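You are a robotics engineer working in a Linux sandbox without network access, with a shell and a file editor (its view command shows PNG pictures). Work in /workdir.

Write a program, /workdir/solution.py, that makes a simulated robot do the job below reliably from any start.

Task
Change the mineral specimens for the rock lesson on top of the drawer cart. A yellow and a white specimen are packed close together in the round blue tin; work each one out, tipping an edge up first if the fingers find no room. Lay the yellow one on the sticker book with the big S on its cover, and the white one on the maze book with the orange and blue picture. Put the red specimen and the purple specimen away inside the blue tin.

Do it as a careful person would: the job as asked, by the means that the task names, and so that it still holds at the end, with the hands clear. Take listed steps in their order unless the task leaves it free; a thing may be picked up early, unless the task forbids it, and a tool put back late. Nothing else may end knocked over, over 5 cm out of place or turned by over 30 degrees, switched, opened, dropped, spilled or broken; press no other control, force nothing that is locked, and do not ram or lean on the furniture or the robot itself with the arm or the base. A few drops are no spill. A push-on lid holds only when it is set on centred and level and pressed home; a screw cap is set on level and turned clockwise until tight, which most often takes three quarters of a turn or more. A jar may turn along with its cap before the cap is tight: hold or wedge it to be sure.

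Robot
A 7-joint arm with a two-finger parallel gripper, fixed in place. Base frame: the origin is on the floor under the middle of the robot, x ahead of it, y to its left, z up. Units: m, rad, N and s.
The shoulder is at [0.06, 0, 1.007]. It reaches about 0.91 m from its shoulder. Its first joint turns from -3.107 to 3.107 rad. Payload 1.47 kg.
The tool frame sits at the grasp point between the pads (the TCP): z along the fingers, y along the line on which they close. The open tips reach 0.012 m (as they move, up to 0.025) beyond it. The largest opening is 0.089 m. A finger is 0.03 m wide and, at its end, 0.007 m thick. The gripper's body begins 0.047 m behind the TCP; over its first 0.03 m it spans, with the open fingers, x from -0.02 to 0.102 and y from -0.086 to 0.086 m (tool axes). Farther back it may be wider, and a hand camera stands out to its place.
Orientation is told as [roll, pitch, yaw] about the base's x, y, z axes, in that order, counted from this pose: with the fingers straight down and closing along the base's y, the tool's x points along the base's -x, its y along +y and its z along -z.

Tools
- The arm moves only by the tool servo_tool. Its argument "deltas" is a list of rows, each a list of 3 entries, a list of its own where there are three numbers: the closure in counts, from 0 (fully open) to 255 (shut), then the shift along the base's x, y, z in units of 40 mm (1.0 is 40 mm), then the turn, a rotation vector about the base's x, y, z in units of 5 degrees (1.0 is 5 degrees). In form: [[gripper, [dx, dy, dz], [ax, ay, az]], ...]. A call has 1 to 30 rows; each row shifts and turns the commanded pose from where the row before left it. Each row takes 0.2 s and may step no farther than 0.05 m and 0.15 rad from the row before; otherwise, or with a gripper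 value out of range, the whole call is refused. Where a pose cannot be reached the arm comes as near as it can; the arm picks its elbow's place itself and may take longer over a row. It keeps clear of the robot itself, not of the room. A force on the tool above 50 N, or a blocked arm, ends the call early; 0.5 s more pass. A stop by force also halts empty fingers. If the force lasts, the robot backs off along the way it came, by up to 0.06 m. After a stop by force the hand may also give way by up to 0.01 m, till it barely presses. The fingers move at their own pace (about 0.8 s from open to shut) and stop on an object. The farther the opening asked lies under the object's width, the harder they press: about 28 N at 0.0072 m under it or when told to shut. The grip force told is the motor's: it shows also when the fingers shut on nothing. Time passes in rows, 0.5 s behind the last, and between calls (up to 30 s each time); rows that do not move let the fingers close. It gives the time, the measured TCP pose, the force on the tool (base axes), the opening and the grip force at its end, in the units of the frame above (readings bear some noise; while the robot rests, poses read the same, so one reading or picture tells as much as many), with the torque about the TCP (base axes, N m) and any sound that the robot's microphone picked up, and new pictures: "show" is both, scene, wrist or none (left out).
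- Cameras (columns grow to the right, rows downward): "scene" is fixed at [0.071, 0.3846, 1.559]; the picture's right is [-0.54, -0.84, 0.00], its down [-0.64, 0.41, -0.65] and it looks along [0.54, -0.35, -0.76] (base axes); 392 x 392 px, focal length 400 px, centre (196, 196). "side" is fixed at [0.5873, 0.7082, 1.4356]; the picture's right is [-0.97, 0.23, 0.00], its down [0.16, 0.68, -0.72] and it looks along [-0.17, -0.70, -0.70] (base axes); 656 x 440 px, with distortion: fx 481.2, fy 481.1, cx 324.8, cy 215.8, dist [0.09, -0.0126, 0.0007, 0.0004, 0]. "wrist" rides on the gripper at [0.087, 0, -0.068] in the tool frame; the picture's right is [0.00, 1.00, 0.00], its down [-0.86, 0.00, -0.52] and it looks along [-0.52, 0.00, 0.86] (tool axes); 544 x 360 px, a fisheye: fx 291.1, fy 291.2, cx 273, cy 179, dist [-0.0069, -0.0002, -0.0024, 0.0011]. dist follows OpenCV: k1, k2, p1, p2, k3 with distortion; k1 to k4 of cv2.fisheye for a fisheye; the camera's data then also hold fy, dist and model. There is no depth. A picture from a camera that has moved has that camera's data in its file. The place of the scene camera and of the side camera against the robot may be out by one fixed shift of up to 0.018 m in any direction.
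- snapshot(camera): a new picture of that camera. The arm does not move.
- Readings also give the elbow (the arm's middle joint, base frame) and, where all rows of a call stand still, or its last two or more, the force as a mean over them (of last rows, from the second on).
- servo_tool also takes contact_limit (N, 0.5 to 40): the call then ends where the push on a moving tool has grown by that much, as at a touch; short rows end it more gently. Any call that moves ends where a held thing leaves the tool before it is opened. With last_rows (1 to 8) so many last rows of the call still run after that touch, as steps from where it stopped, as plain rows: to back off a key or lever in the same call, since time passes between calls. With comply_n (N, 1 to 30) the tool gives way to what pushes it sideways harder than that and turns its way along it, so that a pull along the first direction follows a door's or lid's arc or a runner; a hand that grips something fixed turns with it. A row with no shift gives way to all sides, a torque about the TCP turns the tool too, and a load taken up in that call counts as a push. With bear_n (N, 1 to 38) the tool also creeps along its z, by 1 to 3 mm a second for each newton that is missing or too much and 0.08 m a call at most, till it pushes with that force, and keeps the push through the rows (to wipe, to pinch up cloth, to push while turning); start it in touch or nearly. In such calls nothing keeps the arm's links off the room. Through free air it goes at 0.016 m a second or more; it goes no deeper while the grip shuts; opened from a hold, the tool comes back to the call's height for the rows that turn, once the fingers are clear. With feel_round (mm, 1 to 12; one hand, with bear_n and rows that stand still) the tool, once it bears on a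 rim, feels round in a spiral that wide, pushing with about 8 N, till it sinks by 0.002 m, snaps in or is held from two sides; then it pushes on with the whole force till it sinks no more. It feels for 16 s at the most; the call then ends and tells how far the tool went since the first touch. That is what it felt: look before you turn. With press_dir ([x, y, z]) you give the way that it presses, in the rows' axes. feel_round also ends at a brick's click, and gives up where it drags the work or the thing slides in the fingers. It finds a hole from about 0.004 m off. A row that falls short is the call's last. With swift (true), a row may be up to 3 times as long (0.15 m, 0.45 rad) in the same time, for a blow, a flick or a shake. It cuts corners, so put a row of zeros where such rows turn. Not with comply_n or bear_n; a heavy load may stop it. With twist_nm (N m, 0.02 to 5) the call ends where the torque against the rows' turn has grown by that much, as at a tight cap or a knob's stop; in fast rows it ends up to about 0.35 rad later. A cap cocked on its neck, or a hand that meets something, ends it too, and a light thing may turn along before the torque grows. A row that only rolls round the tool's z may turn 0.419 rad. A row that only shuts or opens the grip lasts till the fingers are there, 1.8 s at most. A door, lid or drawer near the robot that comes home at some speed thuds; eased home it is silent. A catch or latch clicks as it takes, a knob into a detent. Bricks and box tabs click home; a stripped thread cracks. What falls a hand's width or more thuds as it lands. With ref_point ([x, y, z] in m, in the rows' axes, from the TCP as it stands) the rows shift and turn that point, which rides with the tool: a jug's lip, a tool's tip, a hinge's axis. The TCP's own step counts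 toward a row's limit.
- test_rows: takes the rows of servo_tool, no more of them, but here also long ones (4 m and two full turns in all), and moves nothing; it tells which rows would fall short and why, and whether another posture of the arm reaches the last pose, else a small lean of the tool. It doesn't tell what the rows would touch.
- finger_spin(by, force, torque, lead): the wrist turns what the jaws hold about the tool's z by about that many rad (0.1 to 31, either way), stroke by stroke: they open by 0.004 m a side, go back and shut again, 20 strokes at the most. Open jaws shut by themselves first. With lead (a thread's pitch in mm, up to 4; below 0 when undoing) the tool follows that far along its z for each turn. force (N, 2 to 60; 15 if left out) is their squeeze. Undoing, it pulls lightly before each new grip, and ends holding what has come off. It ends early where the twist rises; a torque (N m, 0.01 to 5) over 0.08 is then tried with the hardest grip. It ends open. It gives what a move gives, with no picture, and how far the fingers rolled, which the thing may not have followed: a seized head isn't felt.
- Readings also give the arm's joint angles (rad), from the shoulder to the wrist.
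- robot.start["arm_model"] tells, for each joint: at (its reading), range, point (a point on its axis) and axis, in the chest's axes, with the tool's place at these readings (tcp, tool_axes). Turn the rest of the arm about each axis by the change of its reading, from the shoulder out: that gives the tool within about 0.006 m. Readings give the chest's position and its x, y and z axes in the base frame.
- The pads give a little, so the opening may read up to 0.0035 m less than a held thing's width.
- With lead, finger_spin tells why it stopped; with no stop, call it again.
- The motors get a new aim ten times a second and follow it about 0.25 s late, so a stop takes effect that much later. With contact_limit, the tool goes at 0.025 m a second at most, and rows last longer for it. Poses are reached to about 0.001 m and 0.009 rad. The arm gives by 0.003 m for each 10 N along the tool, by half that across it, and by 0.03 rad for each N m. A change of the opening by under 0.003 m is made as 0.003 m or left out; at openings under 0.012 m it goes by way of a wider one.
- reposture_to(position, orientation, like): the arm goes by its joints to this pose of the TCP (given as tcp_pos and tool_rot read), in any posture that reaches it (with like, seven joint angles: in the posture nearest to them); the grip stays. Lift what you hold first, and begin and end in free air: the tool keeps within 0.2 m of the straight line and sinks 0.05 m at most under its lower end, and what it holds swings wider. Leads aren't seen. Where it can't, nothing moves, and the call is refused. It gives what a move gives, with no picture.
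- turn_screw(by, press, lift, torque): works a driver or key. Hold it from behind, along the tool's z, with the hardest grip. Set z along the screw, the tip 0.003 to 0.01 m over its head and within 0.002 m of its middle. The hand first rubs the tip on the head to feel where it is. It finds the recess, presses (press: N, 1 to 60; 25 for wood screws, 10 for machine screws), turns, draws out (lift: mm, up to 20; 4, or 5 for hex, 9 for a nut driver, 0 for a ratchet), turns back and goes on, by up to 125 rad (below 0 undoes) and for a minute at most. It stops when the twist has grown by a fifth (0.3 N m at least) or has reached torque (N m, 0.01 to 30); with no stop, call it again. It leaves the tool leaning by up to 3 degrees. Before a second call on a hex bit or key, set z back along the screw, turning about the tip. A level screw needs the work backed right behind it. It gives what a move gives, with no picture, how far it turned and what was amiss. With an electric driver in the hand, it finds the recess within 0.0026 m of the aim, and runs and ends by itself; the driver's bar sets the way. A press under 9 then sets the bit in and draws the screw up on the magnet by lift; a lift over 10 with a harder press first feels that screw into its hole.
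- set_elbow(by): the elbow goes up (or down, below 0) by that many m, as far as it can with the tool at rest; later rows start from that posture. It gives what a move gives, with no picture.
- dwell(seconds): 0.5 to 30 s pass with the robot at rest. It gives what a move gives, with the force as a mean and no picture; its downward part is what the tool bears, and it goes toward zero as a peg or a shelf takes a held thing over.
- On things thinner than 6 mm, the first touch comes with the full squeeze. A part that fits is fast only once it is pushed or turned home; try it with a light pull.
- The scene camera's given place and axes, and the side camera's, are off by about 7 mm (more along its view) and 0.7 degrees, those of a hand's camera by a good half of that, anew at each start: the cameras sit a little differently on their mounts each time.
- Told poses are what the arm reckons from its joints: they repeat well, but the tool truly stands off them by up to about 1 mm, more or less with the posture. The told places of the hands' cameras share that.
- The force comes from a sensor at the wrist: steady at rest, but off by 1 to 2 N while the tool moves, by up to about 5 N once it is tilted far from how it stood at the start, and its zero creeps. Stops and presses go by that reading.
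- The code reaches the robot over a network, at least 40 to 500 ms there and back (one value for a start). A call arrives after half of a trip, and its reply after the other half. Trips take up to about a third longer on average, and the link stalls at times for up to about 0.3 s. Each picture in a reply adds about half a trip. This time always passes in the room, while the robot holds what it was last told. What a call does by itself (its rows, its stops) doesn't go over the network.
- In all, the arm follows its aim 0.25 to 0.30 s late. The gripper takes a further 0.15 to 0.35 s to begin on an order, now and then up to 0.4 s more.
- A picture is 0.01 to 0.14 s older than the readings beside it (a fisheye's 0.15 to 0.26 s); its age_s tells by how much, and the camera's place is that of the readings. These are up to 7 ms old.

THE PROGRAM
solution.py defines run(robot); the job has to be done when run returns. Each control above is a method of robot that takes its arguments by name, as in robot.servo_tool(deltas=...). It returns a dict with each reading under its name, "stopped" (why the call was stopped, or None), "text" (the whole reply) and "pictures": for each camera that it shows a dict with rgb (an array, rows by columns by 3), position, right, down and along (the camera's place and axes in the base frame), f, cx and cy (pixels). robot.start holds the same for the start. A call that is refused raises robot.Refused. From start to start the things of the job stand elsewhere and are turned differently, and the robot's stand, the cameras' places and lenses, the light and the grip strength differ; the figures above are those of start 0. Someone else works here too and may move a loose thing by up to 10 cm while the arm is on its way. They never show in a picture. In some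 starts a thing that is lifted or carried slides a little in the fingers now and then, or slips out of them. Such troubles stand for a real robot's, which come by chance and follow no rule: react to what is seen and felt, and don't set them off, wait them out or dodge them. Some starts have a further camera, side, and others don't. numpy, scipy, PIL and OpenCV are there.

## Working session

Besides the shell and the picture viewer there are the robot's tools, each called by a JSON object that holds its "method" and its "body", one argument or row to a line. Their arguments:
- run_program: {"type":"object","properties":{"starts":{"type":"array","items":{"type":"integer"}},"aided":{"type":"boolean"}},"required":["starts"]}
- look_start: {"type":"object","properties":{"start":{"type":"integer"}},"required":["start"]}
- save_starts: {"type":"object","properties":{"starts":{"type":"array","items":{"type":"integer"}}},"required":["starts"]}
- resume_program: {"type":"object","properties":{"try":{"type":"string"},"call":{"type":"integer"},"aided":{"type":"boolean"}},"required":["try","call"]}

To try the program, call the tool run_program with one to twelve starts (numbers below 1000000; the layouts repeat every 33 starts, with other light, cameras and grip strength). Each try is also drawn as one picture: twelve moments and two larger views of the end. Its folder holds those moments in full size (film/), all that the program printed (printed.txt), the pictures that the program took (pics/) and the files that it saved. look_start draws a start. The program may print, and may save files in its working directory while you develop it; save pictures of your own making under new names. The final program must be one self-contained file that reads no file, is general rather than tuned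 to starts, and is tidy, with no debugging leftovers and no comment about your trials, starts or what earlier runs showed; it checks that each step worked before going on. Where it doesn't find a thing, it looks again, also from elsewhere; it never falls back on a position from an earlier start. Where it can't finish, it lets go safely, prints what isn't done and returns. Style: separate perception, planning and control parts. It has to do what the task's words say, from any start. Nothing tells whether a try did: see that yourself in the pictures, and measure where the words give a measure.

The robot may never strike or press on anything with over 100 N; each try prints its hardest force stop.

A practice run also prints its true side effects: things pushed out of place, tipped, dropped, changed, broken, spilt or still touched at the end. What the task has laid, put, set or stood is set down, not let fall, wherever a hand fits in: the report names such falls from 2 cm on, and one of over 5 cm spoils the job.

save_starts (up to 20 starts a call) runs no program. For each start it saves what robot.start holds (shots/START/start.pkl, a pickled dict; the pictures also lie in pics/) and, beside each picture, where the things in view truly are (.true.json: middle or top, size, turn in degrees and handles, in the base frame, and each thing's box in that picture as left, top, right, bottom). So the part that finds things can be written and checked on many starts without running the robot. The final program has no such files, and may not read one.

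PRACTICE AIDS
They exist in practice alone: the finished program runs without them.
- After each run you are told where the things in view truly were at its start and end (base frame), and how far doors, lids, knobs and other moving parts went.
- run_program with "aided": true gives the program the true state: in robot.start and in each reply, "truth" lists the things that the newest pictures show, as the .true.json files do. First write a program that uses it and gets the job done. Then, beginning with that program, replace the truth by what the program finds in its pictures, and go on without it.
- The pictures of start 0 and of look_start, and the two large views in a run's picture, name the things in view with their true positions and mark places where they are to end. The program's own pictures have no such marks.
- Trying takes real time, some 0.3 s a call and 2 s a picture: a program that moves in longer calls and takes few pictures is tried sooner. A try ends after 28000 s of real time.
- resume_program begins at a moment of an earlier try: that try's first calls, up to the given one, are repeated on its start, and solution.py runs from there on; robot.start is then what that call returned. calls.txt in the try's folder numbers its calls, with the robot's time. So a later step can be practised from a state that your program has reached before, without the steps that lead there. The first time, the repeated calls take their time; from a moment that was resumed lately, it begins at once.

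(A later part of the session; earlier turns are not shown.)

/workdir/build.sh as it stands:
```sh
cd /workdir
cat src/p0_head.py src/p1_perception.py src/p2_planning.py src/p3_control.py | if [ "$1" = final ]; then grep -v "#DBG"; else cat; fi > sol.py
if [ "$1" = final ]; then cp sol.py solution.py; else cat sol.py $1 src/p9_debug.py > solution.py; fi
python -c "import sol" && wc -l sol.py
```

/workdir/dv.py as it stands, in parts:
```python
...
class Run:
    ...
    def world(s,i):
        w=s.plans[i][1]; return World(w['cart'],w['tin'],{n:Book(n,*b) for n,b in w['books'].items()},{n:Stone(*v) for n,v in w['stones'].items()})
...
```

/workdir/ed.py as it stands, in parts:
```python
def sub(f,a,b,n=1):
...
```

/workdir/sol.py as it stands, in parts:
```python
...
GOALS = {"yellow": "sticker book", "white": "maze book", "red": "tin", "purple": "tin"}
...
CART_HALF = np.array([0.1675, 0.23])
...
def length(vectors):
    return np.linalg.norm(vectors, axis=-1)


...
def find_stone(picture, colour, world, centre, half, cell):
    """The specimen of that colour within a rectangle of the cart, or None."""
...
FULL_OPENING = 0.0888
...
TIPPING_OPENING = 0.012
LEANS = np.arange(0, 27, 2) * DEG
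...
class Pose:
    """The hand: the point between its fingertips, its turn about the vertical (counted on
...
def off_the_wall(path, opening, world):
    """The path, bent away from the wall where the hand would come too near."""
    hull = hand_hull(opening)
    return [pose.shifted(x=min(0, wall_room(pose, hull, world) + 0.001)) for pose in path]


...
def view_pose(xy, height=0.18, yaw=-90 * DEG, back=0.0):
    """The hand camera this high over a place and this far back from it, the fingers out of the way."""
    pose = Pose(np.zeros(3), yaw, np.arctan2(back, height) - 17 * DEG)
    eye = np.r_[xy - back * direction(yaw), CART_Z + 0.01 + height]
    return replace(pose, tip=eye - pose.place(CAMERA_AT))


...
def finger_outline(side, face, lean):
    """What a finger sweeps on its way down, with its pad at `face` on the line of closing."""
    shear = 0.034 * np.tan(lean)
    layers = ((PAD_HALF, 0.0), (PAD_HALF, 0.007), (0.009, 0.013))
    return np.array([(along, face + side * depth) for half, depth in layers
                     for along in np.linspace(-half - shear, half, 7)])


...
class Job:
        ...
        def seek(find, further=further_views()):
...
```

```bash
cd /workdir && cat src/p3_control.py; cat src/p9_debug.py; cat rep.py; cat ed.py
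```

```text
# ---------------------------------------------------------------------------
# Control
# ---------------------------------------------------------------------------

SQUEEZE = 0.004   # the jaws are asked to close this far under the specimen's width
ATTEMPTS = 10     # for each specimen
TIPPINGS = 3      # in all, since each may drag the light tin along a little


class Arm:
    """Moves of the hand and the fingers."""

    def __init__(self, robot):
        self.robot, self.state = robot, robot.start
        self.world = None
        self.opening = FULL_OPENING
        self.aim_at_reading()

    @property
    def width(self):
        return self.state["gripper_width"]

    @property
    def height(self):
        return self.state["tcp_pos"][2]

    def reading(self):
        return np.array(self.state["tcp_pos"]), Rotation.from_euler("xyz", self.state["tool_rot"])

    def aim_at_reading(self):
        self.aim = self.reading()
        _, pitch, yaw = self.state["tool_rot"]
        wound = neutral_yaw(self.aim[0]) - self.state["joint angles"][6]
        yaw += 2 * np.pi * round((wound - yaw) / (2 * np.pi))
        self.pose = Pose(self.aim[0] + self.aim[1].apply((0, 0, -TIP_DEPTH)), yaw, -pitch)

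    def true_up(self):
        """At rest in free air: take up what touches have put between the aim and the hand."""
        position, rotation = self.reading()
        self.aim = (self.aim[0] + position) / 2, Rotation.concatenate([self.aim[1], rotation]).mean()

    def rows_to(self, pose):
        shift = pose.tcp - self.aim[0]
        turn = (pose.rotation * self.aim[1].inv()).as_rotvec()
        parts = int(max(length(shift) / 0.048, length(turn) / 0.145)) + 1
        self.pose, self.aim = pose, (pose.tcp, pose.rotation)
        return [(shift / parts, turn / parts)] * parts

    def send(self, rows, **options):
        closure = int(np.clip(round(255 * (1 - self.opening / FULL_OPENING)), 0, 255))
        deltas = [[closure, (shift / 0.04).tolist(), (turn / (5 * DEG)).tolist()] for shift, turn in rows]
        self.state = self.robot.servo_tool(deltas=deltas, **options)

    def follow(self, path, **options):
        """Go along a path; tell whether the hand got to its end."""
        if self.world:
            path = off_the_wall(path, max(self.opening, self.width), self.world)
        while path:
            rows = []
            while path and len(rows) < 26:
                rows += self.rows_to(path.pop(0))
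            self.send(rows, **options)
            position, rotation = self.reading()
            off = max(length(position - self.aim[0]), 0.1 * (rotation * self.aim[1].inv()).magnitude())
            if self.state["stopped"] or off > 0.005:
                self.aim_at_reading()
                return False
        return True

    def approach(self, goal, step=0.035, **options):
        return self.follow(straight_path(self.pose, goal, step), **options)

    def move(self, goal, step=0.035):
        if not self.approach(goal, step):
            raise Setback(self.state["stopped"] or "a pose is out of reach")

    def feel(self, goal, step):
        """Creep towards a pose; tell whether something was touched on the way."""
        return not self.approach(goal, step, contact_limit=3.5)

    def rise(self, z):
        if self.pose.tip[2] < z:
            self.approach(self.pose.at_height(z), 0.012)

    def rest(self, rows=2):
        self.send([(np.zeros(3), np.zeros(3))] * rows)
        if self.state["stopped"]:
            self.aim_at_reading()

    def untwist(self):
        """High in free air: bring a twisted upper arm back to the middle of its range."""
        joints = self.state["joint angles"]
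        if abs(joints[2]) > 60 * DEG:
            like = [float(neutral_yaw(self.aim[0]) + np.pi), 0.0, 0.0, joints[3], 0.0, *joints[5:]]
            with suppress(self.robot.Refused):
                self.state = self.robot.reposture_to(position=self.state["tcp_pos"],
                                                     orientation=self.state["tool_rot"], like=like)
                self.aim_at_reading()

    def set_fingers(self, opening):
        self.opening = opening
        self.rest()

    def holds(self):
        if self.state["stopped"]:  # a stop also halts empty fingers
            self.rest()
        return self.width > max(0.014, self.opening + 0.0012)

    def close_on(self, width):
        """Close until the pads press on something, firmly but not hard; tell whether they do."""
        self.set_fingers(width - SQUEEZE)
        while not self.holds() and self.opening > max(0.016, width - 0.016):
            self.set_fingers(self.opening - 0.0035)
        if self.holds() and abs(self.width - self.opening - SQUEEZE) > 0.001:
            width = self.width
            self.set_fingers(width + 0.003)
            self.set_fingers(width - SQUEEZE)
        return self.holds()


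class Job:
    """Looks, moves one specimen, and looks again until all lie where they belong."""

    def __init__(self, robot):
        self.robot, self.arm = robot, Arm(robot)
        self.world = None
        self.mount = np.zeros(6)
        self.held = None  # colour and grasp of the specimen in the fingers
        self.attempts = dict.fromkeys(GOALS, 0)
        self.tippings = 0
        self.failures = {colour: [] for colour in GOALS}

    # Looking

    def shoot(self, camera="wrist"):
        return self.robot.snapshot(camera=camera)["pictures"][camera]

    def look(self, pose=None):
        """A picture of the hand camera, from the given pose or from where it is."""
        if pose:
            self.arm.opening = FULL_OPENING
            self.arm.approach(pose)
        self.arm.rest(1)
        if pose:
            self.arm.true_up()
        picture = Picture(self.shoot(), self.mount)
        return picture.balance(self.world.cart) if self.world else picture

    def fixed_views(self):
        return (Picture(self.shoot(name)) for name in self.robot.start["pictures"] if name != "wrist")

    def locate_cart(self):
        def views():
            yield from self.fixed_views()
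            for y in (0.0, 0.25, -0.25):
                yield self.look(Pose(np.array([0.36, y, CART_Z + 0.42]), -30 * DEG, 20 * DEG))

        for picture in views():
            cart = find_cart(picture, (0.55, 0), (0.5, 0.8), 0.005)
            if cart is not None and find_tin(picture.balance(cart), cart) is not None:
                self.world = self.arm.world = World(cart)
                return
        raise Setback("the cart with the tin is not in sight")

    def survey(self):
        """Find everything anew, from above the cart and if need be from elsewhere."""
        world = self.world
        pictures = [self.look(overview_pose(world.cart))]
        self.arm.untwist()
        cart = find_cart(pictures[0], world.cart, CART_HALF + 0.08, 0.002)
        if cart is not None:
            world.cart = cart

        def further_views():
            yield from map(self.look, search_poses(world))
            yield from (picture.balance(world.cart) for picture in self.fixed_views())

        def seek(find, further=further_views()):
            for picture in pictures:
                if (found := find(picture)) is not None:
                    return found
            for picture in further:
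                pictures.append(picture)
                if (found := find(picture)) is not None:
                    return found
            return None

        tin = seek(lambda picture: find_tin(picture, world.cart))
        books = {name: seek(lambda picture: find_book(picture, name, world.cart)) for name in BOOK_Z}
        if tin is None or not all(books.values()):
            raise Setback("the tin or a book is not in sight")
        world.tin, world.books = tin, books
        for colour in GOALS:
            stone = seek(lambda picture: find_stone(picture, colour, world, world.cart, CART_HALF + 0.03, 0.0015))
            last = world.stones.pop(colour, None)
            if stone:
                unmoved = last and last.measured and length(stone.centre - last.centre) < 0.012
                world.stones[colour] = last if unmoved else stone
        return pictures[0]

    def calibrate(self):
        for _ in range(3):
            pictures = [self.survey(), *map(self.look, calibration_poses(self.world))]
            mount = fit_mount([picture.data for picture in pictures], self.world.books.values())
            if mount is not None:
                self.mount = mount
                return
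        print("The hand camera's views do not agree; going on with its told place.")

    def inspect(self, spot):
        """Measure what lies at a place, or in the tin there, in two close views; give the colours."""
        world = self.world
        at_tin = world.in_tin(spot)
        if at_tin:
            spot = world.tin
        pictures = [self.look(pose) for pose in close_view_poses(world, spot)]
        if at_tin:
            tins = [find_tin(picture, world.cart) for picture in pictures]
            if any(tin is None or length(tin - spot) > 0.03 for tin in tins):
                raise Setback("the tin is not where it was")
            world.tin = np.mean(tins, 0)
        seen = []
        for colour in GOALS:
            stones = [find_stone(picture, colour, world, spot, 0.09, 0.0006) for picture in pictures]
            centres = np.array([stone.centre for stone in stones if stone])
            if all(stones) and length(centres - spot).min() < 0.065 and length(np.ptp(centres, axis=0)) < 0.02:
                world.stones[colour] = merge_views(pictures, stones)
                seen.append(colour)
        return seen

    def measure(self, colour):
        if colour not in self.inspect(self.world.stones[colour].centre):
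            del self.world.stones[colour]
            raise Setback(f"the {colour} specimen is not where it was")

    # Handling

    def check_hold(self):
        if not self.arm.holds():
            colour, self.held = self.held[0], None
            raise Setback(f"the {colour} specimen slipped out of the fingers")

    def tip_free(self, colour):
        """Bear on the specimen's edge and draw it out to where the fingers fit beside it."""
        arm = self.arm
        self.tippings += 1
        pose, pull = plan_tipping(self.world, colour)
        self.failures[colour].clear()
        arm.set_fingers(TIPPING_OPENING)
        arm.move(pose.at_height(HOVER_Z))
        if arm.feel(pose, 0.0015):
            arm.send([(np.r_[pull, 0] / 25, np.zeros(3))] * 25, bear_n=3)
            arm.aim_at_reading()
        arm.rise(HOVER_Z)

    def pick(self, colour, grasp):
        arm, pose = self.arm, grasp.pose

        def failure(cost, what):
            self.failures[colour].append((pose.yaw, cost))
            return Setback(f"the fingers {what} the {colour} specimen")

        arm.set_fingers(grasp.opening)
        arm.move(pose.at_height(HOVER_Z))
        touched = arm.feel(pose, 0.003)
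        if touched:
            arm.move(arm.pose.shifted(z=0.0012))
        if not still_there(self.look(), colour, self.world):
            raise Setback(f"the {colour} specimen is not where it was")
        if touched and arm.pose.tip[2] > max(pose.tip[2] + 0.004, self.world.stones[colour].z - 0.008):
            raise failure(3, "met something beside")
        height = arm.height
        if not arm.close_on(grasp.width):
            raise failure(3, "missed")
        if arm.height > height + 0.0013:
            raise failure(4, "rode up a sloping flank of")
        width, low = arm.width, arm.pose
        arm.approach(low.shifted(z=LIFT), 0.003)
        if not arm.holds() or arm.width < width - 0.0015:
            if arm.holds():
                arm.feel(low, 0.001)
            raise failure(1 if is_sound(grasp) else 3, "lost")
        self.failures[colour].clear()
        self.held = colour, replace(grasp, width=arm.width)

    def lower(self, pose):
        """Feel the specimen down onto its surface, edging off what is in the way; tell if it is down."""
        arm, world = self.arm, self.world
        colour, grasp = self.held
        spot = pose.tip[:2] + grasp.shape.mean(0) @ axes(pose.yaw)
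        neighbours = [stone.centre for stone in world.others(colour) if world.in_tin(stone.centre)]
        for tries_left in (3, 2, 1, 0):
            touched = arm.feel(pose.shifted(z=0.005), 0.0025) or arm.feel(pose.shifted(z=-0.008), 0.001)
            short = arm.pose.tip[2] - pose.tip[2]
            if touched and short < 0.006:
                return True
            self.check_hold()
            if not touched or not world.in_tin(spot):
                return touched and short < 0.02
            on_rim = short > 0.018
            if not tries_left or not (on_rim or neighbours):
                return not on_rim
            way = world.tin - spot if on_rim else spot - neighbours[0]
            pose = pose.shifted(*0.0025 * way / (length(way) + 1e-9))
            arm.rise(arm.pose.tip[2] + 0.005)
            arm.move(pose.at_height(arm.pose.tip[2]))

    def release(self):
        self.held = None
        self.arm.set_fingers(self.arm.width + 2 * RELEASE_GAP)
        self.arm.rise(HOVER_Z)

    def put(self, pose, goal):
        """Carry the held specimen over the goal and set it down; tell whether that worked."""
        colour, grasp = self.held
        arrived = self.arm.follow(plan_carry(self.world, colour, grasp, self.arm.pose, pose))
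        self.check_hold()
        if arrived and (goal == "cart" or goal_in_place(self.look(), goal, self.world)) and self.lower(pose):
            outline = pose.tip[:2] + grasp.shape @ axes(pose.yaw)
            self.world.stones[colour] = Stone(outline, pose.tip[2] + STONE_WAIST)
            self.release()
        return not self.held

    def put_aside(self):
        """Set the held specimen down on a free part of the cart, or at worst where it is."""
        barred = []
        while len(barred) < 3 and (pose := plan_placing(self.world, *self.held, "cart", barred)):
            if self.put(pose, "cart"):
                return
            barred.append(pose.tip[:2])
        self.arm.feel(self.arm.pose.at_height(CART_Z), 0.002)
        self.release()

    def transfer(self, colour, grasp, goal):
        """Bring a specimen to a goal, or at least to where it can be taken better."""
        world = self.world
        stone = world.stones[colour]
        stone.measured = False
        stuck = grasp is None or grasp.cost > HOPELESS or len(self.failures[colour]) >= 3
        if stuck and self.tippings < TIPPINGS:
            self.tip_free(colour)
            return
        if grasp is None:
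            raise Setback(f"the fingers find no room beside the {colour} specimen")
        direct = is_sound(grasp) or world.in_tin(stone.centre) or self.attempts[colour] == ATTEMPTS - 1
        self.pick(colour, grasp)
        pose = direct and plan_placing(world, *self.held, goal)
        if not (pose and self.put(pose, goal)):
            self.put_aside()

    def stand_clear(self):
        """Set down what is held, free the fingers and lift them over the things."""
        if self.held:
            self.arm.feel(self.arm.pose.at_height(CART_Z), 0.002)
        if self.held or self.arm.holds():
            self.release()
        self.arm.rise(HOVER_Z)

    # The job as a whole

    def undone(self):
        stones = self.world.stones if self.world else {}
        return [colour for colour, goal in GOALS.items()
                if not (colour in stones and stones[colour].measured and lies_at(self.world, colour, goal))]

    def next_colour(self):
        return next((colour for colour in self.undone()
                     if colour in self.world.stones and self.attempts[colour] < ATTEMPTS), None)

    def advance(self, colour):
        """Look closely at a specimen and move it unless it is in its place; tell whether it was."""
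        world, goal = self.world, GOALS[colour]
        self.measure(colour)
        if lies_at(world, colour, goal):
            return True
        from_tin = length(world.stones[colour].centre - world.tin)
        if from_tin > TIN_INNER and (goal == "tin" or from_tin < 2 * TIN_OUTER):
            self.inspect(world.tin)
        grasp = plan_grasp(world, colour, self.failures[colour])
        if other := in_the_way(world, colour, grasp):
            self.measure(other)
            colour, goal = other, goal if GOALS[other] == goal else "cart"
            grasp = plan_grasp(world, colour, self.failures[colour])
        self.transfer(colour, grasp, goal)
        return False

    def work(self):
        self.locate_cart()
        self.calibrate()
        self.survey()
        while colour := self.next_colour():
            try:
                if self.advance(colour) and self.next_colour():
                    continue
            except Setback as setback:
                print(f"Setback: {setback}.")
                self.stand_clear()
            self.attempts[colour] += 1
            self.survey()


def run(robot):
    job = Job(robot)
    try:
        job.work()
    except Exception as trouble:
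        print(f"Stopped: {trouble}.")
        job.stand_clear()
    for colour in job.undone():
        print(f"Not done: the {colour} specimen is not at the {GOALS[colour]}.")
    if not job.undone():
        print("All four specimens are in their places.")


# ---- development harness (not part of the final program)
import pickle, traceback, time as _time
_F=open('dbg.txt','a'); _LOG=[]
def _p(*a): print(*a,file=_F,flush=True)
def _fmt(v):
    if isinstance(v,Pose): return 'Pose(%s yaw %.0f lean %.0f)'%(np.round(v.tip,4),v.yaw/DEG,v.lean/DEG)
    if isinstance(v,Grasp): return 'Grasp(%s open %.4f w %.4f cost %.2f)'%(_fmt(v.pose),v.opening,v.width,v.cost)
    if isinstance(v,Stone): return 'Stone(%s z %.4f) %s'%(np.round(v.centre,4),v.z,' '.join('%.0f'%h for h in (v.heights[::4]-CART_Z)*1e3))
    if isinstance(v,np.ndarray): return str(np.round(v,4))
    if isinstance(v,tuple): return ' '.join(map(_fmt,v))
    return str(v)
def _wrap(name):
    f=globals()[name]
    def g(*a,**k):
        t=_time.process_time(); r=f(*a,**k); _p('  *',name,[x for x in a if isinstance(x,str)],'->',_fmt(r),'%.1fs'%(_time.process_time()-t))
        if name.startswith('plan_'):
            w=a[0]; _LOG.append((name,dict(cart=w.cart,tin=w.tin,books={n:(b.centre,b.angle) for n,b in w.books.items()},stones={n:(s.outline,s.z,s.heights,s.measured) for n,s in w.stones.items()},colour=a[1])))
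        if name=='fit_mount': _LOG.append((name,r))
        return r
    globals()[name]=g
for _n in ('plan_grasp','plan_placing','plan_tipping','still_there','goal_in_place','fit_mount','merge_views','in_the_way'): _wrap(_n)
class _Spy:
    def __init__(s,r): s.r=r; s.start=r.start; s.Refused=r.Refused; s.n=0; s.T={}; s.truth(r.start)
    def truth(s,l):
        for t in l.get('truth') or []:
            k=t['name'].split()[0]
            if k in('pyrite','quartz','jasper','amethyst','notions','sticker','puzzle'):
                v=(t['centre'],t['yaw'],t['tilt'])
                if s.T.get(k)!=v: _p('      truth',k,*v)
                s.T[k]=v
    def servo_tool(s,**k):
        l=s.r.servo_tool(**k); s.n+=1
        _p(s.n,'t',l['time_s'],len(k['deltas']),'rows',{a:b for a,b in k.items() if a!='deltas'} or '',l['tcp_pos'],np.round(np.degrees(l['tool_rot'])).astype(int),'g',k['deltas'][0][0],l['gripper_width'],l['finger_force'],l['ft_force'],'J7',l['joint angles'][6],(l['stopped'] or '')[:70],' '*60,'JJ',l['joint angles'],*[x[:130] for x in l['text'].splitlines() if 'out of reach' in x])
        s.truth(l); return l
    def snapshot(s,**k):
        l=s.r.snapshot(**k); s.n+=1; _p(s.n,'snap',k['camera']); s.truth(l)
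        d=dict(l['pictures'][k['camera']]); d['rgb']=cv2.imencode('.png',np.asarray(d['rgb']))[1]; _LOG.append(('snap',s.n,d,dict(s.T))); return l
    def __getattr__(s,n):
        f=getattr(s.r,n)
        def g(**k):
            s.n+=1; _p(s.n,n,k); l=f(**k); _p('   ->',l['time_s'],l['tcp_pos'],l['tool_rot'],'JJ',l['joint angles']); return l
        return g
_run=run
def run(robot):
    try: _run(_Spy(robot))
    except Exception: _p(traceback.format_exc()); raise
    finally: pickle.dump(_LOG,open('log.pkl','wb'))
import sys,glob,re
for d in sorted(glob.glob(f'runs/{sys.argv[1]}_start*'),key=lambda d:int(re.findall(r'start(\d+)',d)[0])):
    o=[]; L=open(d+'/dbg.txt').read().splitlines(); T={}
    for i,l in enumerate(L):
        if m:=re.search(r"plan_grasp \['(\w)\w+'\] -> (?:None|.*yaw (\S+) lean (\d+).* w (\S+) cost (\S+)\))",l):
            o.append(f"\n    {m[1]}:none" if m[2] is None else f"| {m[1]} {m[2]}/{m[3]} w{float(m[4])*1e3:.0f} c{float(m[5]):.1f}")
        elif 'plan_placing' in l and ('None' in l or 'cart' in l): o.append('P:'+('None' if 'None' in l else 'cart'))
        elif 'plan_tipping' in l: o.append('TIP')
        elif l.startswith('seat'): o.append('s'+l[5:])
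        elif 'slid_in' in l: pass
        elif '-> False' in l or 'fit_mount [] -> None' in l: o.append(l.split()[1]+'!')
        elif 'Traceback' in l: o.append('CRASH '+L[-2])
        elif 'held thing left' in l:
            j=i+1
            while j<len(L) and 'truth' in L[j]:
                k=L[j].split()[1]; p=eval(re.search(r'\[.*\]',L[j])[0]); o.append('SLIP@%s %s from %s to %s'%(l.split()[0],k[:3],T[k],p)); j+=1
            if j==i+1: o.append('SLIP@'+l.split()[0])
        elif 'stopped' in l and ' 14 rows' not in l and ' 13 rows' not in l: o.append('stop@%s z%s'%(l.split()[0],re.search(r', (\S+)\]',l)[1]))
        if 'truth' in l: T[l.split()[1]]=eval(re.search(r'\[.*\]',l)[0])
    print(d[14:],' '.join(o)[:600])
def sub(f,a,b,n=1):
    p='/workdir/src/'+{0:'p0_head.py',1:'p1_perception.py',2:'p2_planning.py',3:'p3_control.py',9:'p9_debug.py'}[f]
    s=open(p).read()
    if isinstance(a,tuple):
        i=s.index(a[0]); j=s.index(a[1],i) if a[1] else len(s); s=s[:i]+b+s[j:]
    else:
        assert s.count(a)==n,(s.count(a),a); s=s.replace(a,b)
    open(p,'w').write(s)
```

```bash
cd /workdir && python - <<'E'
from ed import sub
sub(3,"in two close views","in three close views")
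E
sh build.sh final && awk 'length>110{print FILENAME": "FNR": "length}' solution.py; python -m pyflakes solution.py 2>&1 | head; python - <<'E'
import re,ast
s=open('/workdir/solution.py').read()
t=ast.parse(s)
names=set()
for n in ast.walk(t):
    if isinstance(n,(ast.FunctionDef,ast.ClassDef)): names.add(n.name)
for n in t.body:
    if isinstance(n,ast.Assign):
        for x in ast.walk(n.targets[0]):
            if isinstance(x,ast.Name): names.add(x.id)
for n in sorted(names):
    c=len(re.findall(r'\b'+n+r'\b',s))
    if c<2: print('unused',n)
E
grep -n "DBG" src/*.py; ls runs | tail -30
```

```text
1207 sol.py
solution.py: 580: 112
solution.py: 733: 116
solution.py: 787: 113
solution.py: 989: 114
solution.py: 1021: 111
python3.13: No module named pyflakes
011_start5
011_start7
011_start8
012_start18
013_start18
013_start2
014_start18
015_start2
016_start14
016_start15
016_start16
016_start17
016_start34
016_start36
016_start41
016_start45
017_start14
017_start15
017_start17
017_start34
017_start37
017_start39
018_start14
019_start14
019_start15
020_start2
021_start18
021_start49
022_start35
022_start48
```

```bash
cd /workdir && python - <<'E'
from ed import sub
sub(2,'''    *pair, middle = off_the_wall([view_pose(xy, back=back) for back in (0.028, -0.028, 0)], FULL_OPENING, world)
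''','''    poses = [view_pose(xy, back=back) for back in (0.028, -0.028, 0)]
    *pair, middle = off_the_wall(poses, FULL_OPENING, world)
''')
sub(2,'''            options.append((costs[best], Pose(np.r_[tips[best], surface + grasp.overhang], yaw, LEANS[lean[best]])))
''','''            tip = np.r_[tips[best], surface + grasp.overhang]
            options.append((costs[best], Pose(tip, yaw, LEANS[lean[best]])))
''')
sub(2,'''                fingers = np.vstack([finger_outline(side, side * TIPPING_OPENING / 2, lean) for side in (-1, 1)])
''','''                fingers = np.vstack([finger_outline(side, side * TIPPING_OPENING / 2, lean)
                                     for side in (-1, 1)])
''')
sub(3,'''        for colour in GOALS:
            stone = seek(lambda picture: find_stone(picture, colour, world, world.cart, CART_HALF + 0.03, 0.0015))
''','''        whole_top = world.cart, CART_HALF + 0.03
        for colour in GOALS:
            stone = seek(lambda picture: find_stone(picture, colour, world, *whole_top, 0.0015))
''')
sub(3,'''            centres = np.array([stone.centre for stone in stones if stone])
            if all(stones) and length(centres - spot).min() < 0.065 and length(np.ptp(centres, axis=0)) < 0.02:
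''','''            if not all(stones):
                continue
            centres = np.array([stone.centre for stone in stones])
            if length(centres - spot).min() < 0.065 and length(np.ptp(centres, axis=0)) < 0.02:
''')
E
sh build.sh && awk 'length>110{print FILENAME": "FNR": "length}' sol.py
```

```text
1213 sol.py
```

{"method": "run_program", "body": {
  "starts": [33,38,40,42,43,44,46,47,50,51,52,66],
  "aided": true
}}

```text
start 33: the program ran to its end; ended at 285 s after 209 calls; force stops 0; side effects: none; picture: runs/023_start33/film.png
truly, at the start (base frame, m): pyrite specimen middle [0.622, 0.11, 0.805], turned 180.0 degrees; sticker book middle [0.473, 0.234, 0.793], turned -100.0 degrees; quartz specimen middle [0.674, 0.111, 0.808], turned 180.0 degrees; puzzle book middle [0.482, 0.028, 0.792], turned -80.0 degrees; jasper specimen middle [0.57, 0.367, 0.801], turned 32.0 degrees; notions tin middle [0.65, 0.11, 0.81], turned 180.0 degrees; amethyst specimen middle [0.586, -0.036, 0.803], turned -177.0 degrees
truly, at the end (base frame, m): pyrite specimen middle [0.47, 0.235, 0.807], turned -177.0 degrees; sticker book middle [0.473, 0.234, 0.793], turned -100.0 degrees; quartz specimen middle [0.485, 0.029, 0.809], turned 175.0 degrees; puzzle book middle [0.482, 0.028, 0.792], turned -80.0 degrees; jasper specimen middle [0.676, 0.12, 0.805], turned 28.0 degrees; notions tin middle [0.65, 0.11, 0.81], turned 180.0 degrees; amethyst specimen middle [0.63, 0.094, 0.807], turned 161.0 degrees
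truly, parts that move: cart crayon drawer slides from 0 (shut) to 230 (open) mm: 0 at the start, 0 to 0 on the way, 0 at the end; cart pencil drawer slides from 0 (shut) to 230 (open) mm: 0 at the start, 0 to 0 on the way, 0 at the end; cart marker drawer slides from 0 (shut) to 230 (open) mm: 0 at the start, 0 to 0 on the way, 0 at the end; copier power key slides from 0 (shut) to 3 (open) mm: -0 at the start, -0 to -0 on the way, -0 at the end; cart letter drawer slides from 0 (shut) to 230 (open) mm: 0 at the start, 0 to 0 on the way, 0 at the end; copier copy key slides from 0 (shut) to 3 (open) mm: -0 at the start, -0 to -0 on the way, -0 at the end
Setback: the purple specimen is not where it was.
All four specimens are in their places.

start 38: the program ran to its end; ended at 328 s after 206 calls; force stops 0; side effects: none; picture: runs/023_start38/film.png
truly, at the start (base frame, m): pyrite specimen middle [0.572, 0.117, 0.805], turned 180.0 degrees; sticker book middle [0.422, 0.243, 0.793], turned 88.0 degrees; quartz specimen middle [0.624, 0.118, 0.808], turned 180.0 degrees; puzzle book middle [0.421, 0.077, 0.792], turned 90.0 degrees; jasper specimen middle [0.454, 0.347, 0.801], turned -133.0 degrees; notions tin middle [0.6, 0.117, 0.81], turned 180.0 degrees; amethyst specimen middle [0.635, 0.007, 0.803], turned 29.0 degrees; cart crayon drawer middle [0.508, 0.165, 0.704], slid to 0.0 (shut 0.0, open 0.23)
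truly, at the end (base frame, m): pyrite specimen middle [0.42, 0.244, 0.807], turned -176.0 degrees; sticker book middle [0.422, 0.243, 0.793], turned 88.0 degrees; quartz specimen middle [0.422, 0.079, 0.809], turned 171.0 degrees; puzzle book middle [0.421, 0.077, 0.792], turned 90.0 degrees; jasper specimen middle [0.63, 0.121, 0.805], turned -156.0 degrees; notions tin middle [0.601, 0.117, 0.81], turned -180.0 degrees; amethyst specimen middle [0.585, 0.107, 0.8], turned -85.0 degrees
truly, parts that move: cart crayon drawer slides from 0 (shut) to 230 (open) mm: 0 at the start, 0 to 0 on the way, 0 at the end; cart pencil drawer slides from 0 (shut) to 230 (open) mm: 0 at the start, 0 to 0 on the way, 0 at the end; cart marker drawer slides from 0 (shut) to 230 (open) mm: 0 at the start, 0 to 0 on the way, 0 at the end; cart letter drawer slides from 0 (shut) to 230 (open) mm: 0 at the start, 0 to 0 on the way, 0 at the end; copier copy key slides from 0 (shut) to 3 (open) mm: -0 at the start, -0 to -0 on the way, -0 at the end; copier power key slides from 0 (shut) to 3 (open) mm: -0 at the start, -0 to -0 on the way, -0 at the end
Setback: the yellow specimen slipped out of the fingers.
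Setback: the purple specimen slipped out of the fingers.
All four specimens are in their places.

start 40: the program ran to its end; ended at 269 s after 180 calls; force stops 0; side effects: none; picture: runs/023_start40/film.png
truly, at the start (base frame, m): pyrite specimen middle [0.622, 0.124, 0.805], turned 180.0 degrees; sticker book middle [0.504, 0.307, 0.793], turned -172.0 degrees; quartz specimen middle [0.674, 0.125, 0.808], turned 180.0 degrees; puzzle book middle [0.471, 0.009, 0.792], turned -115.0 degrees; jasper specimen middle [0.694, 0.283, 0.801], turned -161.0 degrees; notions tin middle [0.65, 0.124, 0.81], turned 180.0 degrees; amethyst specimen middle [0.539, 0.173, 0.803], turned 125.0 degrees
truly, at the end (base frame, m): pyrite specimen middle [0.502, 0.309, 0.807], turned -176.0 degrees; sticker book middle [0.504, 0.307, 0.793], turned -172.0 degrees; quartz specimen middle [0.473, 0.008, 0.809], turned 169.0 degrees; puzzle book middle [0.471, 0.009, 0.792], turned -115.0 degrees; jasper specimen middle [0.675, 0.117, 0.805], turned 174.0 degrees; notions tin middle [0.65, 0.124, 0.81], turned 180.0 degrees; amethyst specimen middle [0.624, 0.124, 0.807], turned 119.0 degrees
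truly, parts that move: cart crayon drawer slides from 0 (shut) to 230 (open) mm: 0 at the start, 0 to 0 on the way, 0 at the end; cart pencil drawer slides from 0 (shut) to 230 (open) mm: 0 at the start, 0 to 0 on the way, 0 at the end; copier copy key slides from 0 (shut) to 3 (open) mm: -0 at the start, -0 to -0 on the way, -0 at the end; cart marker drawer slides from 0 (shut) to 230 (open) mm: 0 at the start, 0 to 0 on the way, 0 at the end; copier power key slides from 0 (shut) to 3 (open) mm: -0 at the start, -0 to -0 on the way, -0 at the end
All four specimens are in their places.

start 42: the program ran to its end; ended at 285 s after 183 calls; force stops 0; side effects: none; picture: runs/023_start42/film.png
truly, at the start (base frame, m): pyrite specimen middle [0.622, 0.161, 0.805], turned 180.0 degrees; sticker book middle [0.505, 0.281, 0.793], turned -82.0 degrees; quartz specimen middle [0.674, 0.162, 0.808], turned 180.0 degrees; puzzle book middle [0.451, -0.029, 0.792], turned -173.0 degrees; jasper specimen middle [0.671, 0.281, 0.801], turned 10.0 degrees; notions tin middle [0.65, 0.161, 0.81], turned 180.0 degrees; amethyst specimen middle [0.621, -0.073, 0.803], turned 54.0 degrees; pocket paint case middle [0.503, -0.325, 0.814], turned -90.0 degrees; pencil box middle [0.648, -0.34, 0.829], turned -90.0 degrees; copier copy key middle [0.493, -0.518, 0.901], slid to -0.0 (shut 0.0, open 0.003); copier power key middle [0.588, -0.518, 0.901], slid to -0.0 (shut 0.0, open 0.003)
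truly, at the end (base frame, m): pyrite specimen middle [0.505, 0.283, 0.807], turned 180.0 degrees; sticker book middle [0.505, 0.281, 0.793], turned -82.0 degrees; quartz specimen middle [0.452, -0.027, 0.809], turned 165.0 degrees; puzzle book middle [0.451, -0.029, 0.792], turned -173.0 degrees; jasper specimen middle [0.678, 0.166, 0.805], turned 19.0 degrees; notions tin middle [0.65, 0.161, 0.81], turned 180.0 degrees; amethyst specimen middle [0.633, 0.18, 0.807], turned 78.0 degrees
truly, parts that move: copier copy key slides from 0 (shut) to 3 (open) mm: -0 at the start, -0 to -0 on the way, -0 at the end; copier power key slides from 0 (shut) to 3 (open) mm: -0 at the start, -0 to -0 on the way, -0 at the end; cart crayon drawer slides from 0 (shut) to 230 (open) mm: 0 at the start, 0 to 0 on the way, 0 at the end; cart pencil drawer slides from 0 (shut) to 230 (open) mm: 0 at the start, 0 to 0 on the way, 0 at the end; cart marker drawer slides from 0 (shut) to 230 (open) mm: 0 at the start, 0 to 0 on the way, 0 at the end; cart letter drawer slides from 0 (shut) to 230 (open) mm: 0 at the start, 0 to 0 on the way, 0 at the end
All four specimens are in their places.

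start 43: the program ran to its end; ended at 302 s after 180 calls; force stops 0; side effects: none; picture: runs/023_start43/film.png
truly, at the start (base frame, m): pyrite specimen middle [0.573, 0.168, 0.805], turned 180.0 degrees; sticker book middle [0.455, 0.288, 0.793], turned -82.0 degrees; quartz specimen middle [0.624, 0.169, 0.808], turned 180.0 degrees; puzzle book middle [0.426, 0.11, 0.792], turned 112.0 degrees; jasper specimen middle [0.625, 0.309, 0.801], turned 138.0 degrees; notions tin middle [0.6, 0.168, 0.81], turned 180.0 degrees; amethyst specimen middle [0.431, -0.078, 0.803], turned -146.0 degrees; cart crayon drawer middle [0.508, 0.115, 0.704], slid to 0.0 (shut 0.0, open 0.23)
truly, at the end (base frame, m): pyrite specimen middle [0.451, 0.29, 0.807], turned 180.0 degrees; sticker book middle [0.455, 0.288, 0.793], turned -82.0 degrees; quartz specimen middle [0.428, 0.111, 0.809], turned 180.0 degrees; puzzle book middle [0.426, 0.11, 0.792], turned 112.0 degrees; jasper specimen middle [0.631, 0.168, 0.805], turned 177.0 degrees; notions tin middle [0.601, 0.168, 0.81], turned 180.0 degrees; amethyst specimen middle [0.588, 0.188, 0.807], turned -117.0 degrees
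truly, parts that move: cart crayon drawer slides from 0 (shut) to 230 (open) mm: 0 at the start, 0 to 0 on the way, 0 at the end; cart pencil drawer slides from 0 (shut) to 230 (open) mm: 0 at the start, 0 to 0 on the way, 0 at the end; cart marker drawer slides from 0 (shut) to 230 (open) mm: 0 at the start, 0 to 0 on the way, 0 at the end; cart letter drawer slides from 0 (shut) to 230 (open) mm: 0 at the start, 0 to 0 on the way, 0 at the end; copier copy key slides from 0 (shut) to 3 (open) mm: -0 at the start, -0 to -0 on the way, -0 at the end; copier power key slides from 0 (shut) to 3 (open) mm: -0 at the start, -0 to -0 on the way, -0 at the end
All four specimens are in their places.

start 44: the program ran to its end; ended at 292 s after 187 calls; force stops 0; side effects: none; picture: runs/023_start44/film.png
truly, at the start (base frame, m): pyrite specimen middle [0.668, 0.12, 0.805], turned 180.0 degrees; sticker book middle [0.536, 0.153, 0.793], turned -78.0 degrees; quartz specimen middle [0.72, 0.121, 0.808], turned 180.0 degrees; puzzle book middle [0.523, -0.006, 0.792], turned -176.0 degrees; jasper specimen middle [0.673, 0.265, 0.801], turned -82.0 degrees; notions tin middle [0.696, 0.12, 0.81], turned 180.0 degrees; amethyst specimen middle [0.635, -0.058, 0.803], turned -167.0 degrees
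truly, at the end (base frame, m): pyrite specimen middle [0.534, 0.154, 0.807], turned -176.0 degrees; sticker book middle [0.536, 0.153, 0.793], turned -78.0 degrees; quartz specimen middle [0.526, -0.006, 0.809], turned 166.0 degrees; puzzle book middle [0.523, -0.006, 0.792], turned -176.0 degrees; jasper specimen middle [0.722, 0.114, 0.805], turned -65.0 degrees; notions tin middle [0.696, 0.12, 0.81], turned -180.0 degrees; amethyst specimen middle [0.674, 0.126, 0.807], turned -81.0 degrees
truly, parts that move: cart crayon drawer slides from 0 (shut) to 230 (open) mm: 0 at the start, 0 to 0 on the way, 0 at the end; cart pencil drawer slides from 0 (shut) to 230 (open) mm: 0 at the start, 0 to 0 on the way, 0 at the end; cart marker drawer slides from 0 (shut) to 230 (open) mm: 0 at the start, 0 to 0 on the way, 0 at the end; copier copy key slides from 0 (shut) to 3 (open) mm: -0 at the start, -0 to -0 on the way, -0 at the end; cart letter drawer slides from 0 (shut) to 230 (open) mm: 0 at the start, 0 to 0 on the way, 0 at the end; copier power key slides from 0 (shut) to 3 (open) mm: -0 at the start, -0 to -0 on the way, -0 at the end
All four specimens are in their places.

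start 46: the program ran to its end; ended at 478 s after 325 calls; force stops 0; side effects: none; picture: runs/023_start46/film.png
truly, at the start (base frame, m): pyrite specimen middle [0.522, 0.119, 0.805], turned 180.0 degrees; sticker book middle [0.371, 0.318, 0.793], turned -169.0 degrees; quartz specimen middle [0.574, 0.12, 0.808], turned 180.0 degrees; puzzle book middle [0.39, 0.039, 0.792], turned -15.0 degrees; jasper specimen middle [0.426, 0.159, 0.801], turned 4.0 degrees; notions tin middle [0.55, 0.119, 0.81], turned 180.0 degrees; amethyst specimen middle [0.609, 0.014, 0.803], turned 97.0 degrees
truly, at the end (base frame, m): pyrite specimen middle [0.371, 0.321, 0.807], turned 150.0 degrees; sticker book middle [0.371, 0.318, 0.793], turned -169.0 degrees; quartz specimen middle [0.393, 0.042, 0.81], turned 59.0 degrees; puzzle book middle [0.39, 0.039, 0.792], turned -15.0 degrees; jasper specimen middle [0.597, 0.118, 0.805], turned 4.0 degrees; notions tin middle [0.569, 0.118, 0.81], turned 176.0 degrees; amethyst specimen middle [0.555, 0.132, 0.807], turned 85.0 degrees
truly, parts that move: cart crayon drawer slides from 0 (shut) to 230 (open) mm: 0 at the start, 0 to 0 on the way, 0 at the end; cart pencil drawer slides from 0 (shut) to 230 (open) mm: 0 at the start, 0 to 0 on the way, 0 at the end; cart marker drawer slides from 0 (shut) to 230 (open) mm: 0 at the start, 0 to 0 on the way, 0 at the end; copier copy key slides from 0 (shut) to 3 (open) mm: -0 at the start, -0 to -0 on the way, -0 at the end; cart letter drawer slides from 0 (shut) to 230 (open) mm: 0 at the start, 0 to 0 on the way, 0 at the end; copier power key slides from 0 (shut) to 3 (open) mm: -0 at the start, -0 to -0 on the way, -0 at the end
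Setback: the yellow specimen slipped out of the fingers.
Setback: the white specimen slipped out of the fingers.
Setback: the white specimen slipped out of the fingers.
All four specimens are in their places.

start 47: the program ran to its end; ended at 283 s after 183 calls; force stops 0; side effects: none; picture: runs/023_start47/film.png
truly, at the start (base frame, m): pyrite specimen middle [0.584, 0.121, 0.805], turned 180.0 degrees; sticker book middle [0.47, 0.264, 0.793], turned 1.0 degrees; quartz specimen middle [0.636, 0.122, 0.808], turned -180.0 degrees; puzzle book middle [0.484, -0.004, 0.792], turned -5.0 degrees; jasper specimen middle [0.687, 0.238, 0.801], turned -15.0 degrees; notions tin middle [0.612, 0.12, 0.81], turned 180.0 degrees; amethyst specimen middle [0.573, -0.092, 0.803], turned 101.0 degrees; pocket paint case middle [0.503, -0.325, 0.814], turned -90.0 degrees; copier copy key middle [0.493, -0.518, 0.901], slid to -0.0 (shut 0.0, open 0.003); pencil box middle [0.648, -0.34, 0.829], turned -90.0 degrees; copier power key middle [0.588, -0.518, 0.901], slid to -0.0 (shut 0.0, open 0.003)
truly, at the end (base frame, m): pyrite specimen middle [0.469, 0.264, 0.807], turned -178.0 degrees; sticker book middle [0.47, 0.264, 0.793], turned 1.0 degrees; quartz specimen middle [0.486, -0.003, 0.809], turned 166.0 degrees; puzzle book middle [0.484, -0.004, 0.792], turned -5.0 degrees; jasper specimen middle [0.639, 0.126, 0.805], turned 15.0 degrees; notions tin middle [0.612, 0.12, 0.81], turned 180.0 degrees; amethyst specimen middle [0.59, 0.129, 0.807], turned 99.0 degrees
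truly, parts that move: copier copy key slides from 0 (shut) to 3 (open) mm: -0 at the start, -0 to -0 on the way, -0 at the end; copier power key slides from 0 (shut) to 3 (open) mm: -0 at the start, -0 to -0 on the way, -0 at the end; cart crayon drawer slides from 0 (shut) to 230 (open) mm: 0 at the start, 0 to 0 on the way, 0 at the end; cart pencil drawer slides from 0 (shut) to 230 (open) mm: 0 at the start, 0 to 0 on the way, 0 at the end; cart marker drawer slides from 0 (shut) to 230 (open) mm: 0 at the start, 0 to 0 on the way, 0 at the end; cart letter drawer slides from 0 (shut) to 230 (open) mm: 0 at the start, 0 to 0 on the way, 0 at the end
All four specimens are in their places.

start 50: the program ran to its end; ended at 278 s after 186 calls; force stops 0; side effects: none; picture: runs/023_start50/film.png
truly, at the start (base frame, m): pyrite specimen middle [0.534, 0.17, 0.805], turned 180.0 degrees; sticker book middle [0.425, 0.325, 0.793], turned -11.0 degrees; quartz specimen middle [0.585, 0.171, 0.808], turned 180.0 degrees; puzzle book middle [0.416, 0.105, 0.792], turned -96.0 degrees; jasper specimen middle [0.654, 0.344, 0.801], turned -17.0 degrees; notions tin middle [0.561, 0.17, 0.81], turned 180.0 degrees; amethyst specimen middle [0.611, -0.028, 0.803], turned 82.0 degrees
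truly, at the end (base frame, m): pyrite specimen middle [0.422, 0.326, 0.807], turned -174.0 degrees; sticker book middle [0.425, 0.325, 0.793], turned -11.0 degrees; quartz specimen middle [0.42, 0.107, 0.809], turned 179.0 degrees; puzzle book middle [0.416, 0.105, 0.792], turned -96.0 degrees; jasper specimen middle [0.588, 0.179, 0.805], turned 18.0 degrees; notions tin middle [0.561, 0.17, 0.81], turned -180.0 degrees; amethyst specimen middle [0.541, 0.183, 0.807], turned 96.0 degrees
truly, parts that move: cart crayon drawer slides from 0 (shut) to 230 (open) mm: 0 at the start, 0 to 0 on the way, 0 at the end; cart pencil drawer slides from 0 (shut) to 230 (open) mm: 0 at the start, 0 to 0 on the way, 0 at the end; cart marker drawer slides from 0 (shut) to 230 (open) mm: 0 at the start, 0 to 0 on the way, 0 at the end; cart letter drawer slides from 0 (shut) to 230 (open) mm: 0 at the start, 0 to 0 on the way, 0 at the end; copier power key slides from 0 (shut) to 3 (open) mm: -0 at the start, -0 to -0 on the way, -0 at the end
All four specimens are in their places.

start 51: the program ran to its end; ended at 564 s after 363 calls; force stops 0; side effects: notions tin was pushed out of place; picture: runs/023_start51/film.png
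truly, at the start (base frame, m): pyrite specimen middle [0.573, 0.174, 0.805], turned 180.0 degrees; sticker book middle [0.424, 0.244, 0.793], turned 57.0 degrees; quartz specimen middle [0.624, 0.175, 0.808], turned 180.0 degrees; puzzle book middle [0.593, -0.021, 0.792], turned -56.0 degrees; jasper specimen middle [0.601, 0.289, 0.801], turned 98.0 degrees; notions tin middle [0.6, 0.174, 0.81], turned 180.0 degrees; amethyst specimen middle [0.458, 0.006, 0.803], turned 166.0 degrees; pocket paint case middle [0.453, -0.325, 0.814], turned -90.0 degrees; copier copy key middle [0.443, -0.518, 0.901], slid to -0.0 (shut 0.0, open 0.003); pencil box middle [0.598, -0.34, 0.829], turned -90.0 degrees; copier power key middle [0.538, -0.518, 0.901], slid to -0.0 (shut 0.0, open 0.003)
truly, at the end (base frame, m): pyrite specimen middle [0.422, 0.247, 0.807], turned 180.0 degrees; sticker book middle [0.424, 0.244, 0.793], turned 57.0 degrees; quartz specimen middle [0.592, -0.021, 0.81], turned 27.0 degrees; puzzle book middle [0.593, -0.021, 0.792], turned -56.0 degrees; jasper specimen middle [0.667, 0.117, 0.805], turned -175.0 degrees; notions tin middle [0.638, 0.117, 0.81], turned 123.0 degrees; amethyst specimen middle [0.612, 0.121, 0.807], turned 176.0 degrees
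truly, parts that move: copier copy key slides from 0 (shut) to 3 (open) mm: -0 at the start, -0 to -0 on the way, -0 at the end; copier power key slides from 0 (shut) to 3 (open) mm: -0 at the start, -0 to -0 on the way, -0 at the end; cart crayon drawer slides from 0 (shut) to 230 (open) mm: 0 at the start, 0 to 0 on the way, 0 at the end; cart pencil drawer slides from 0 (shut) to 230 (open) mm: 0 at the start, 0 to 0 on the way, 0 at the end; cart marker drawer slides from 0 (shut) to 230 (open) mm: 0 at the start, 0 to 0 on the way, 0 at the end; cart letter drawer slides from 0 (shut) to 230 (open) mm: 0 at the start, 0 to 0 on the way, 0 at the end
Setback: the white specimen slipped out of the fingers.
Setback: the fingers missed the white specimen.
Setback: the fingers missed the white specimen.
Setback: the fingers missed the white specimen.
Setback: the red specimen is not where it was.
Setback: the purple specimen slipped out of the fingers.
All four specimens are in their places.

start 52: the program ran to its end; ended at 247 s after 180 calls; force stops 0; side effects: none; picture: runs/023_start52/film.png
truly, at the start (base frame, m): pyrite specimen middle [0.539, 0.17, 0.805], turned 180.0 degrees; sticker book middle [0.504, 0.326, 0.793], turned 167.0 degrees; quartz specimen middle [0.59, 0.171, 0.808], turned 180.0 degrees; puzzle book middle [0.421, 0.105, 0.792], turned -96.0 degrees; jasper specimen middle [0.62, 0.331, 0.801], turned 28.0 degrees; notions tin middle [0.566, 0.17, 0.81], turned 180.0 degrees; amethyst specimen middle [0.535, -0.002, 0.803], turned -74.0 degrees; cart crayon drawer middle [0.508, 0.165, 0.704], slid to 0.0 (shut 0.0, open 0.23)
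truly, at the end (base frame, m): pyrite specimen middle [0.503, 0.327, 0.807], turned 180.0 degrees; sticker book middle [0.504, 0.326, 0.793], turned 167.0 degrees; quartz specimen middle [0.424, 0.106, 0.809], turned 180.0 degrees; puzzle book middle [0.421, 0.105, 0.792], turned -96.0 degrees; jasper specimen middle [0.593, 0.174, 0.805], turned 27.0 degrees; notions tin middle [0.566, 0.17, 0.81], turned 180.0 degrees; amethyst specimen middle [0.543, 0.174, 0.807], turned -74.0 degrees
truly, parts that move: cart crayon drawer slides from 0 (shut) to 230 (open) mm: 0 at the start, 0 to 0 on the way, 0 at the end; cart pencil drawer slides from 0 (shut) to 230 (open) mm: 0 at the start, 0 to 0 on the way, 0 at the end; cart marker drawer slides from 0 (shut) to 230 (open) mm: 0 at the start, 0 to 0 on the way, 0 at the end; cart letter drawer slides from 0 (shut) to 230 (open) mm: 0 at the start, 0 to 0 on the way, 0 at the end; copier copy key slides from 0 (shut) to 3 (open) mm: -0 at the start, -0 to -0 on the way, -0 at the end; copier power key slides from 0 (shut) to 3 (open) mm: -0 at the start, -0 to -0 on the way, -0 at the end
All four specimens are in their places.

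start 66: the program ran to its end; ended at 308 s after 208 calls; force stops 0; side effects: none; picture: runs/023_start66/film.png
truly, at the start (base frame, m): pyrite specimen middle [0.622, 0.11, 0.805], turned 180.0 degrees; sticker book middle [0.473, 0.234, 0.793], turned -100.0 degrees; quartz specimen middle [0.674, 0.111, 0.808], turned 180.0 degrees; puzzle book middle [0.482, 0.028, 0.792], turned -80.0 degrees; jasper specimen middle [0.57, 0.367, 0.801], turned 32.0 degrees; notions tin middle [0.65, 0.11, 0.81], turned 180.0 degrees; amethyst specimen middle [0.586, -0.036, 0.803], turned -177.0 degrees; cart crayon drawer middle [0.558, 0.165, 0.704], slid to 0.0 (shut 0.0, open 0.23)
truly, at the end (base frame, m): pyrite specimen middle [0.471, 0.235, 0.807], turned 180.0 degrees; sticker book middle [0.473, 0.234, 0.793], turned -100.0 degrees; quartz specimen middle [0.485, 0.029, 0.809], turned 175.0 degrees; puzzle book middle [0.482, 0.028, 0.792], turned -80.0 degrees; jasper specimen middle [0.676, 0.115, 0.805], turned 23.0 degrees; notions tin middle [0.65, 0.11, 0.81], turned -180.0 degrees; amethyst specimen middle [0.625, 0.113, 0.807], turned 175.0 degrees
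truly, parts that move: cart crayon drawer slides from 0 (shut) to 230 (open) mm: 0 at the start, 0 to 0 on the way, 0 at the end; cart pencil drawer slides from 0 (shut) to 230 (open) mm: 0 at the start, 0 to 0 on the way, 0 at the end; cart marker drawer slides from 0 (shut) to 230 (open) mm: 0 at the start, 0 to 0 on the way, 0 at the end; copier copy key slides from 0 (shut) to 3 (open) mm: -0 at the start, -0 to -0 on the way, -0 at the end; copier power key slides from 0 (shut) to 3 (open) mm: -0 at the start, -0 to -0 on the way, -0 at the end; cart letter drawer slides from 0 (shut) to 230 (open) mm: 0 at the start, 0 to 0 on the way, 0 at the end
Setback: the purple specimen is not where it was.
All four specimens are in their places.
```

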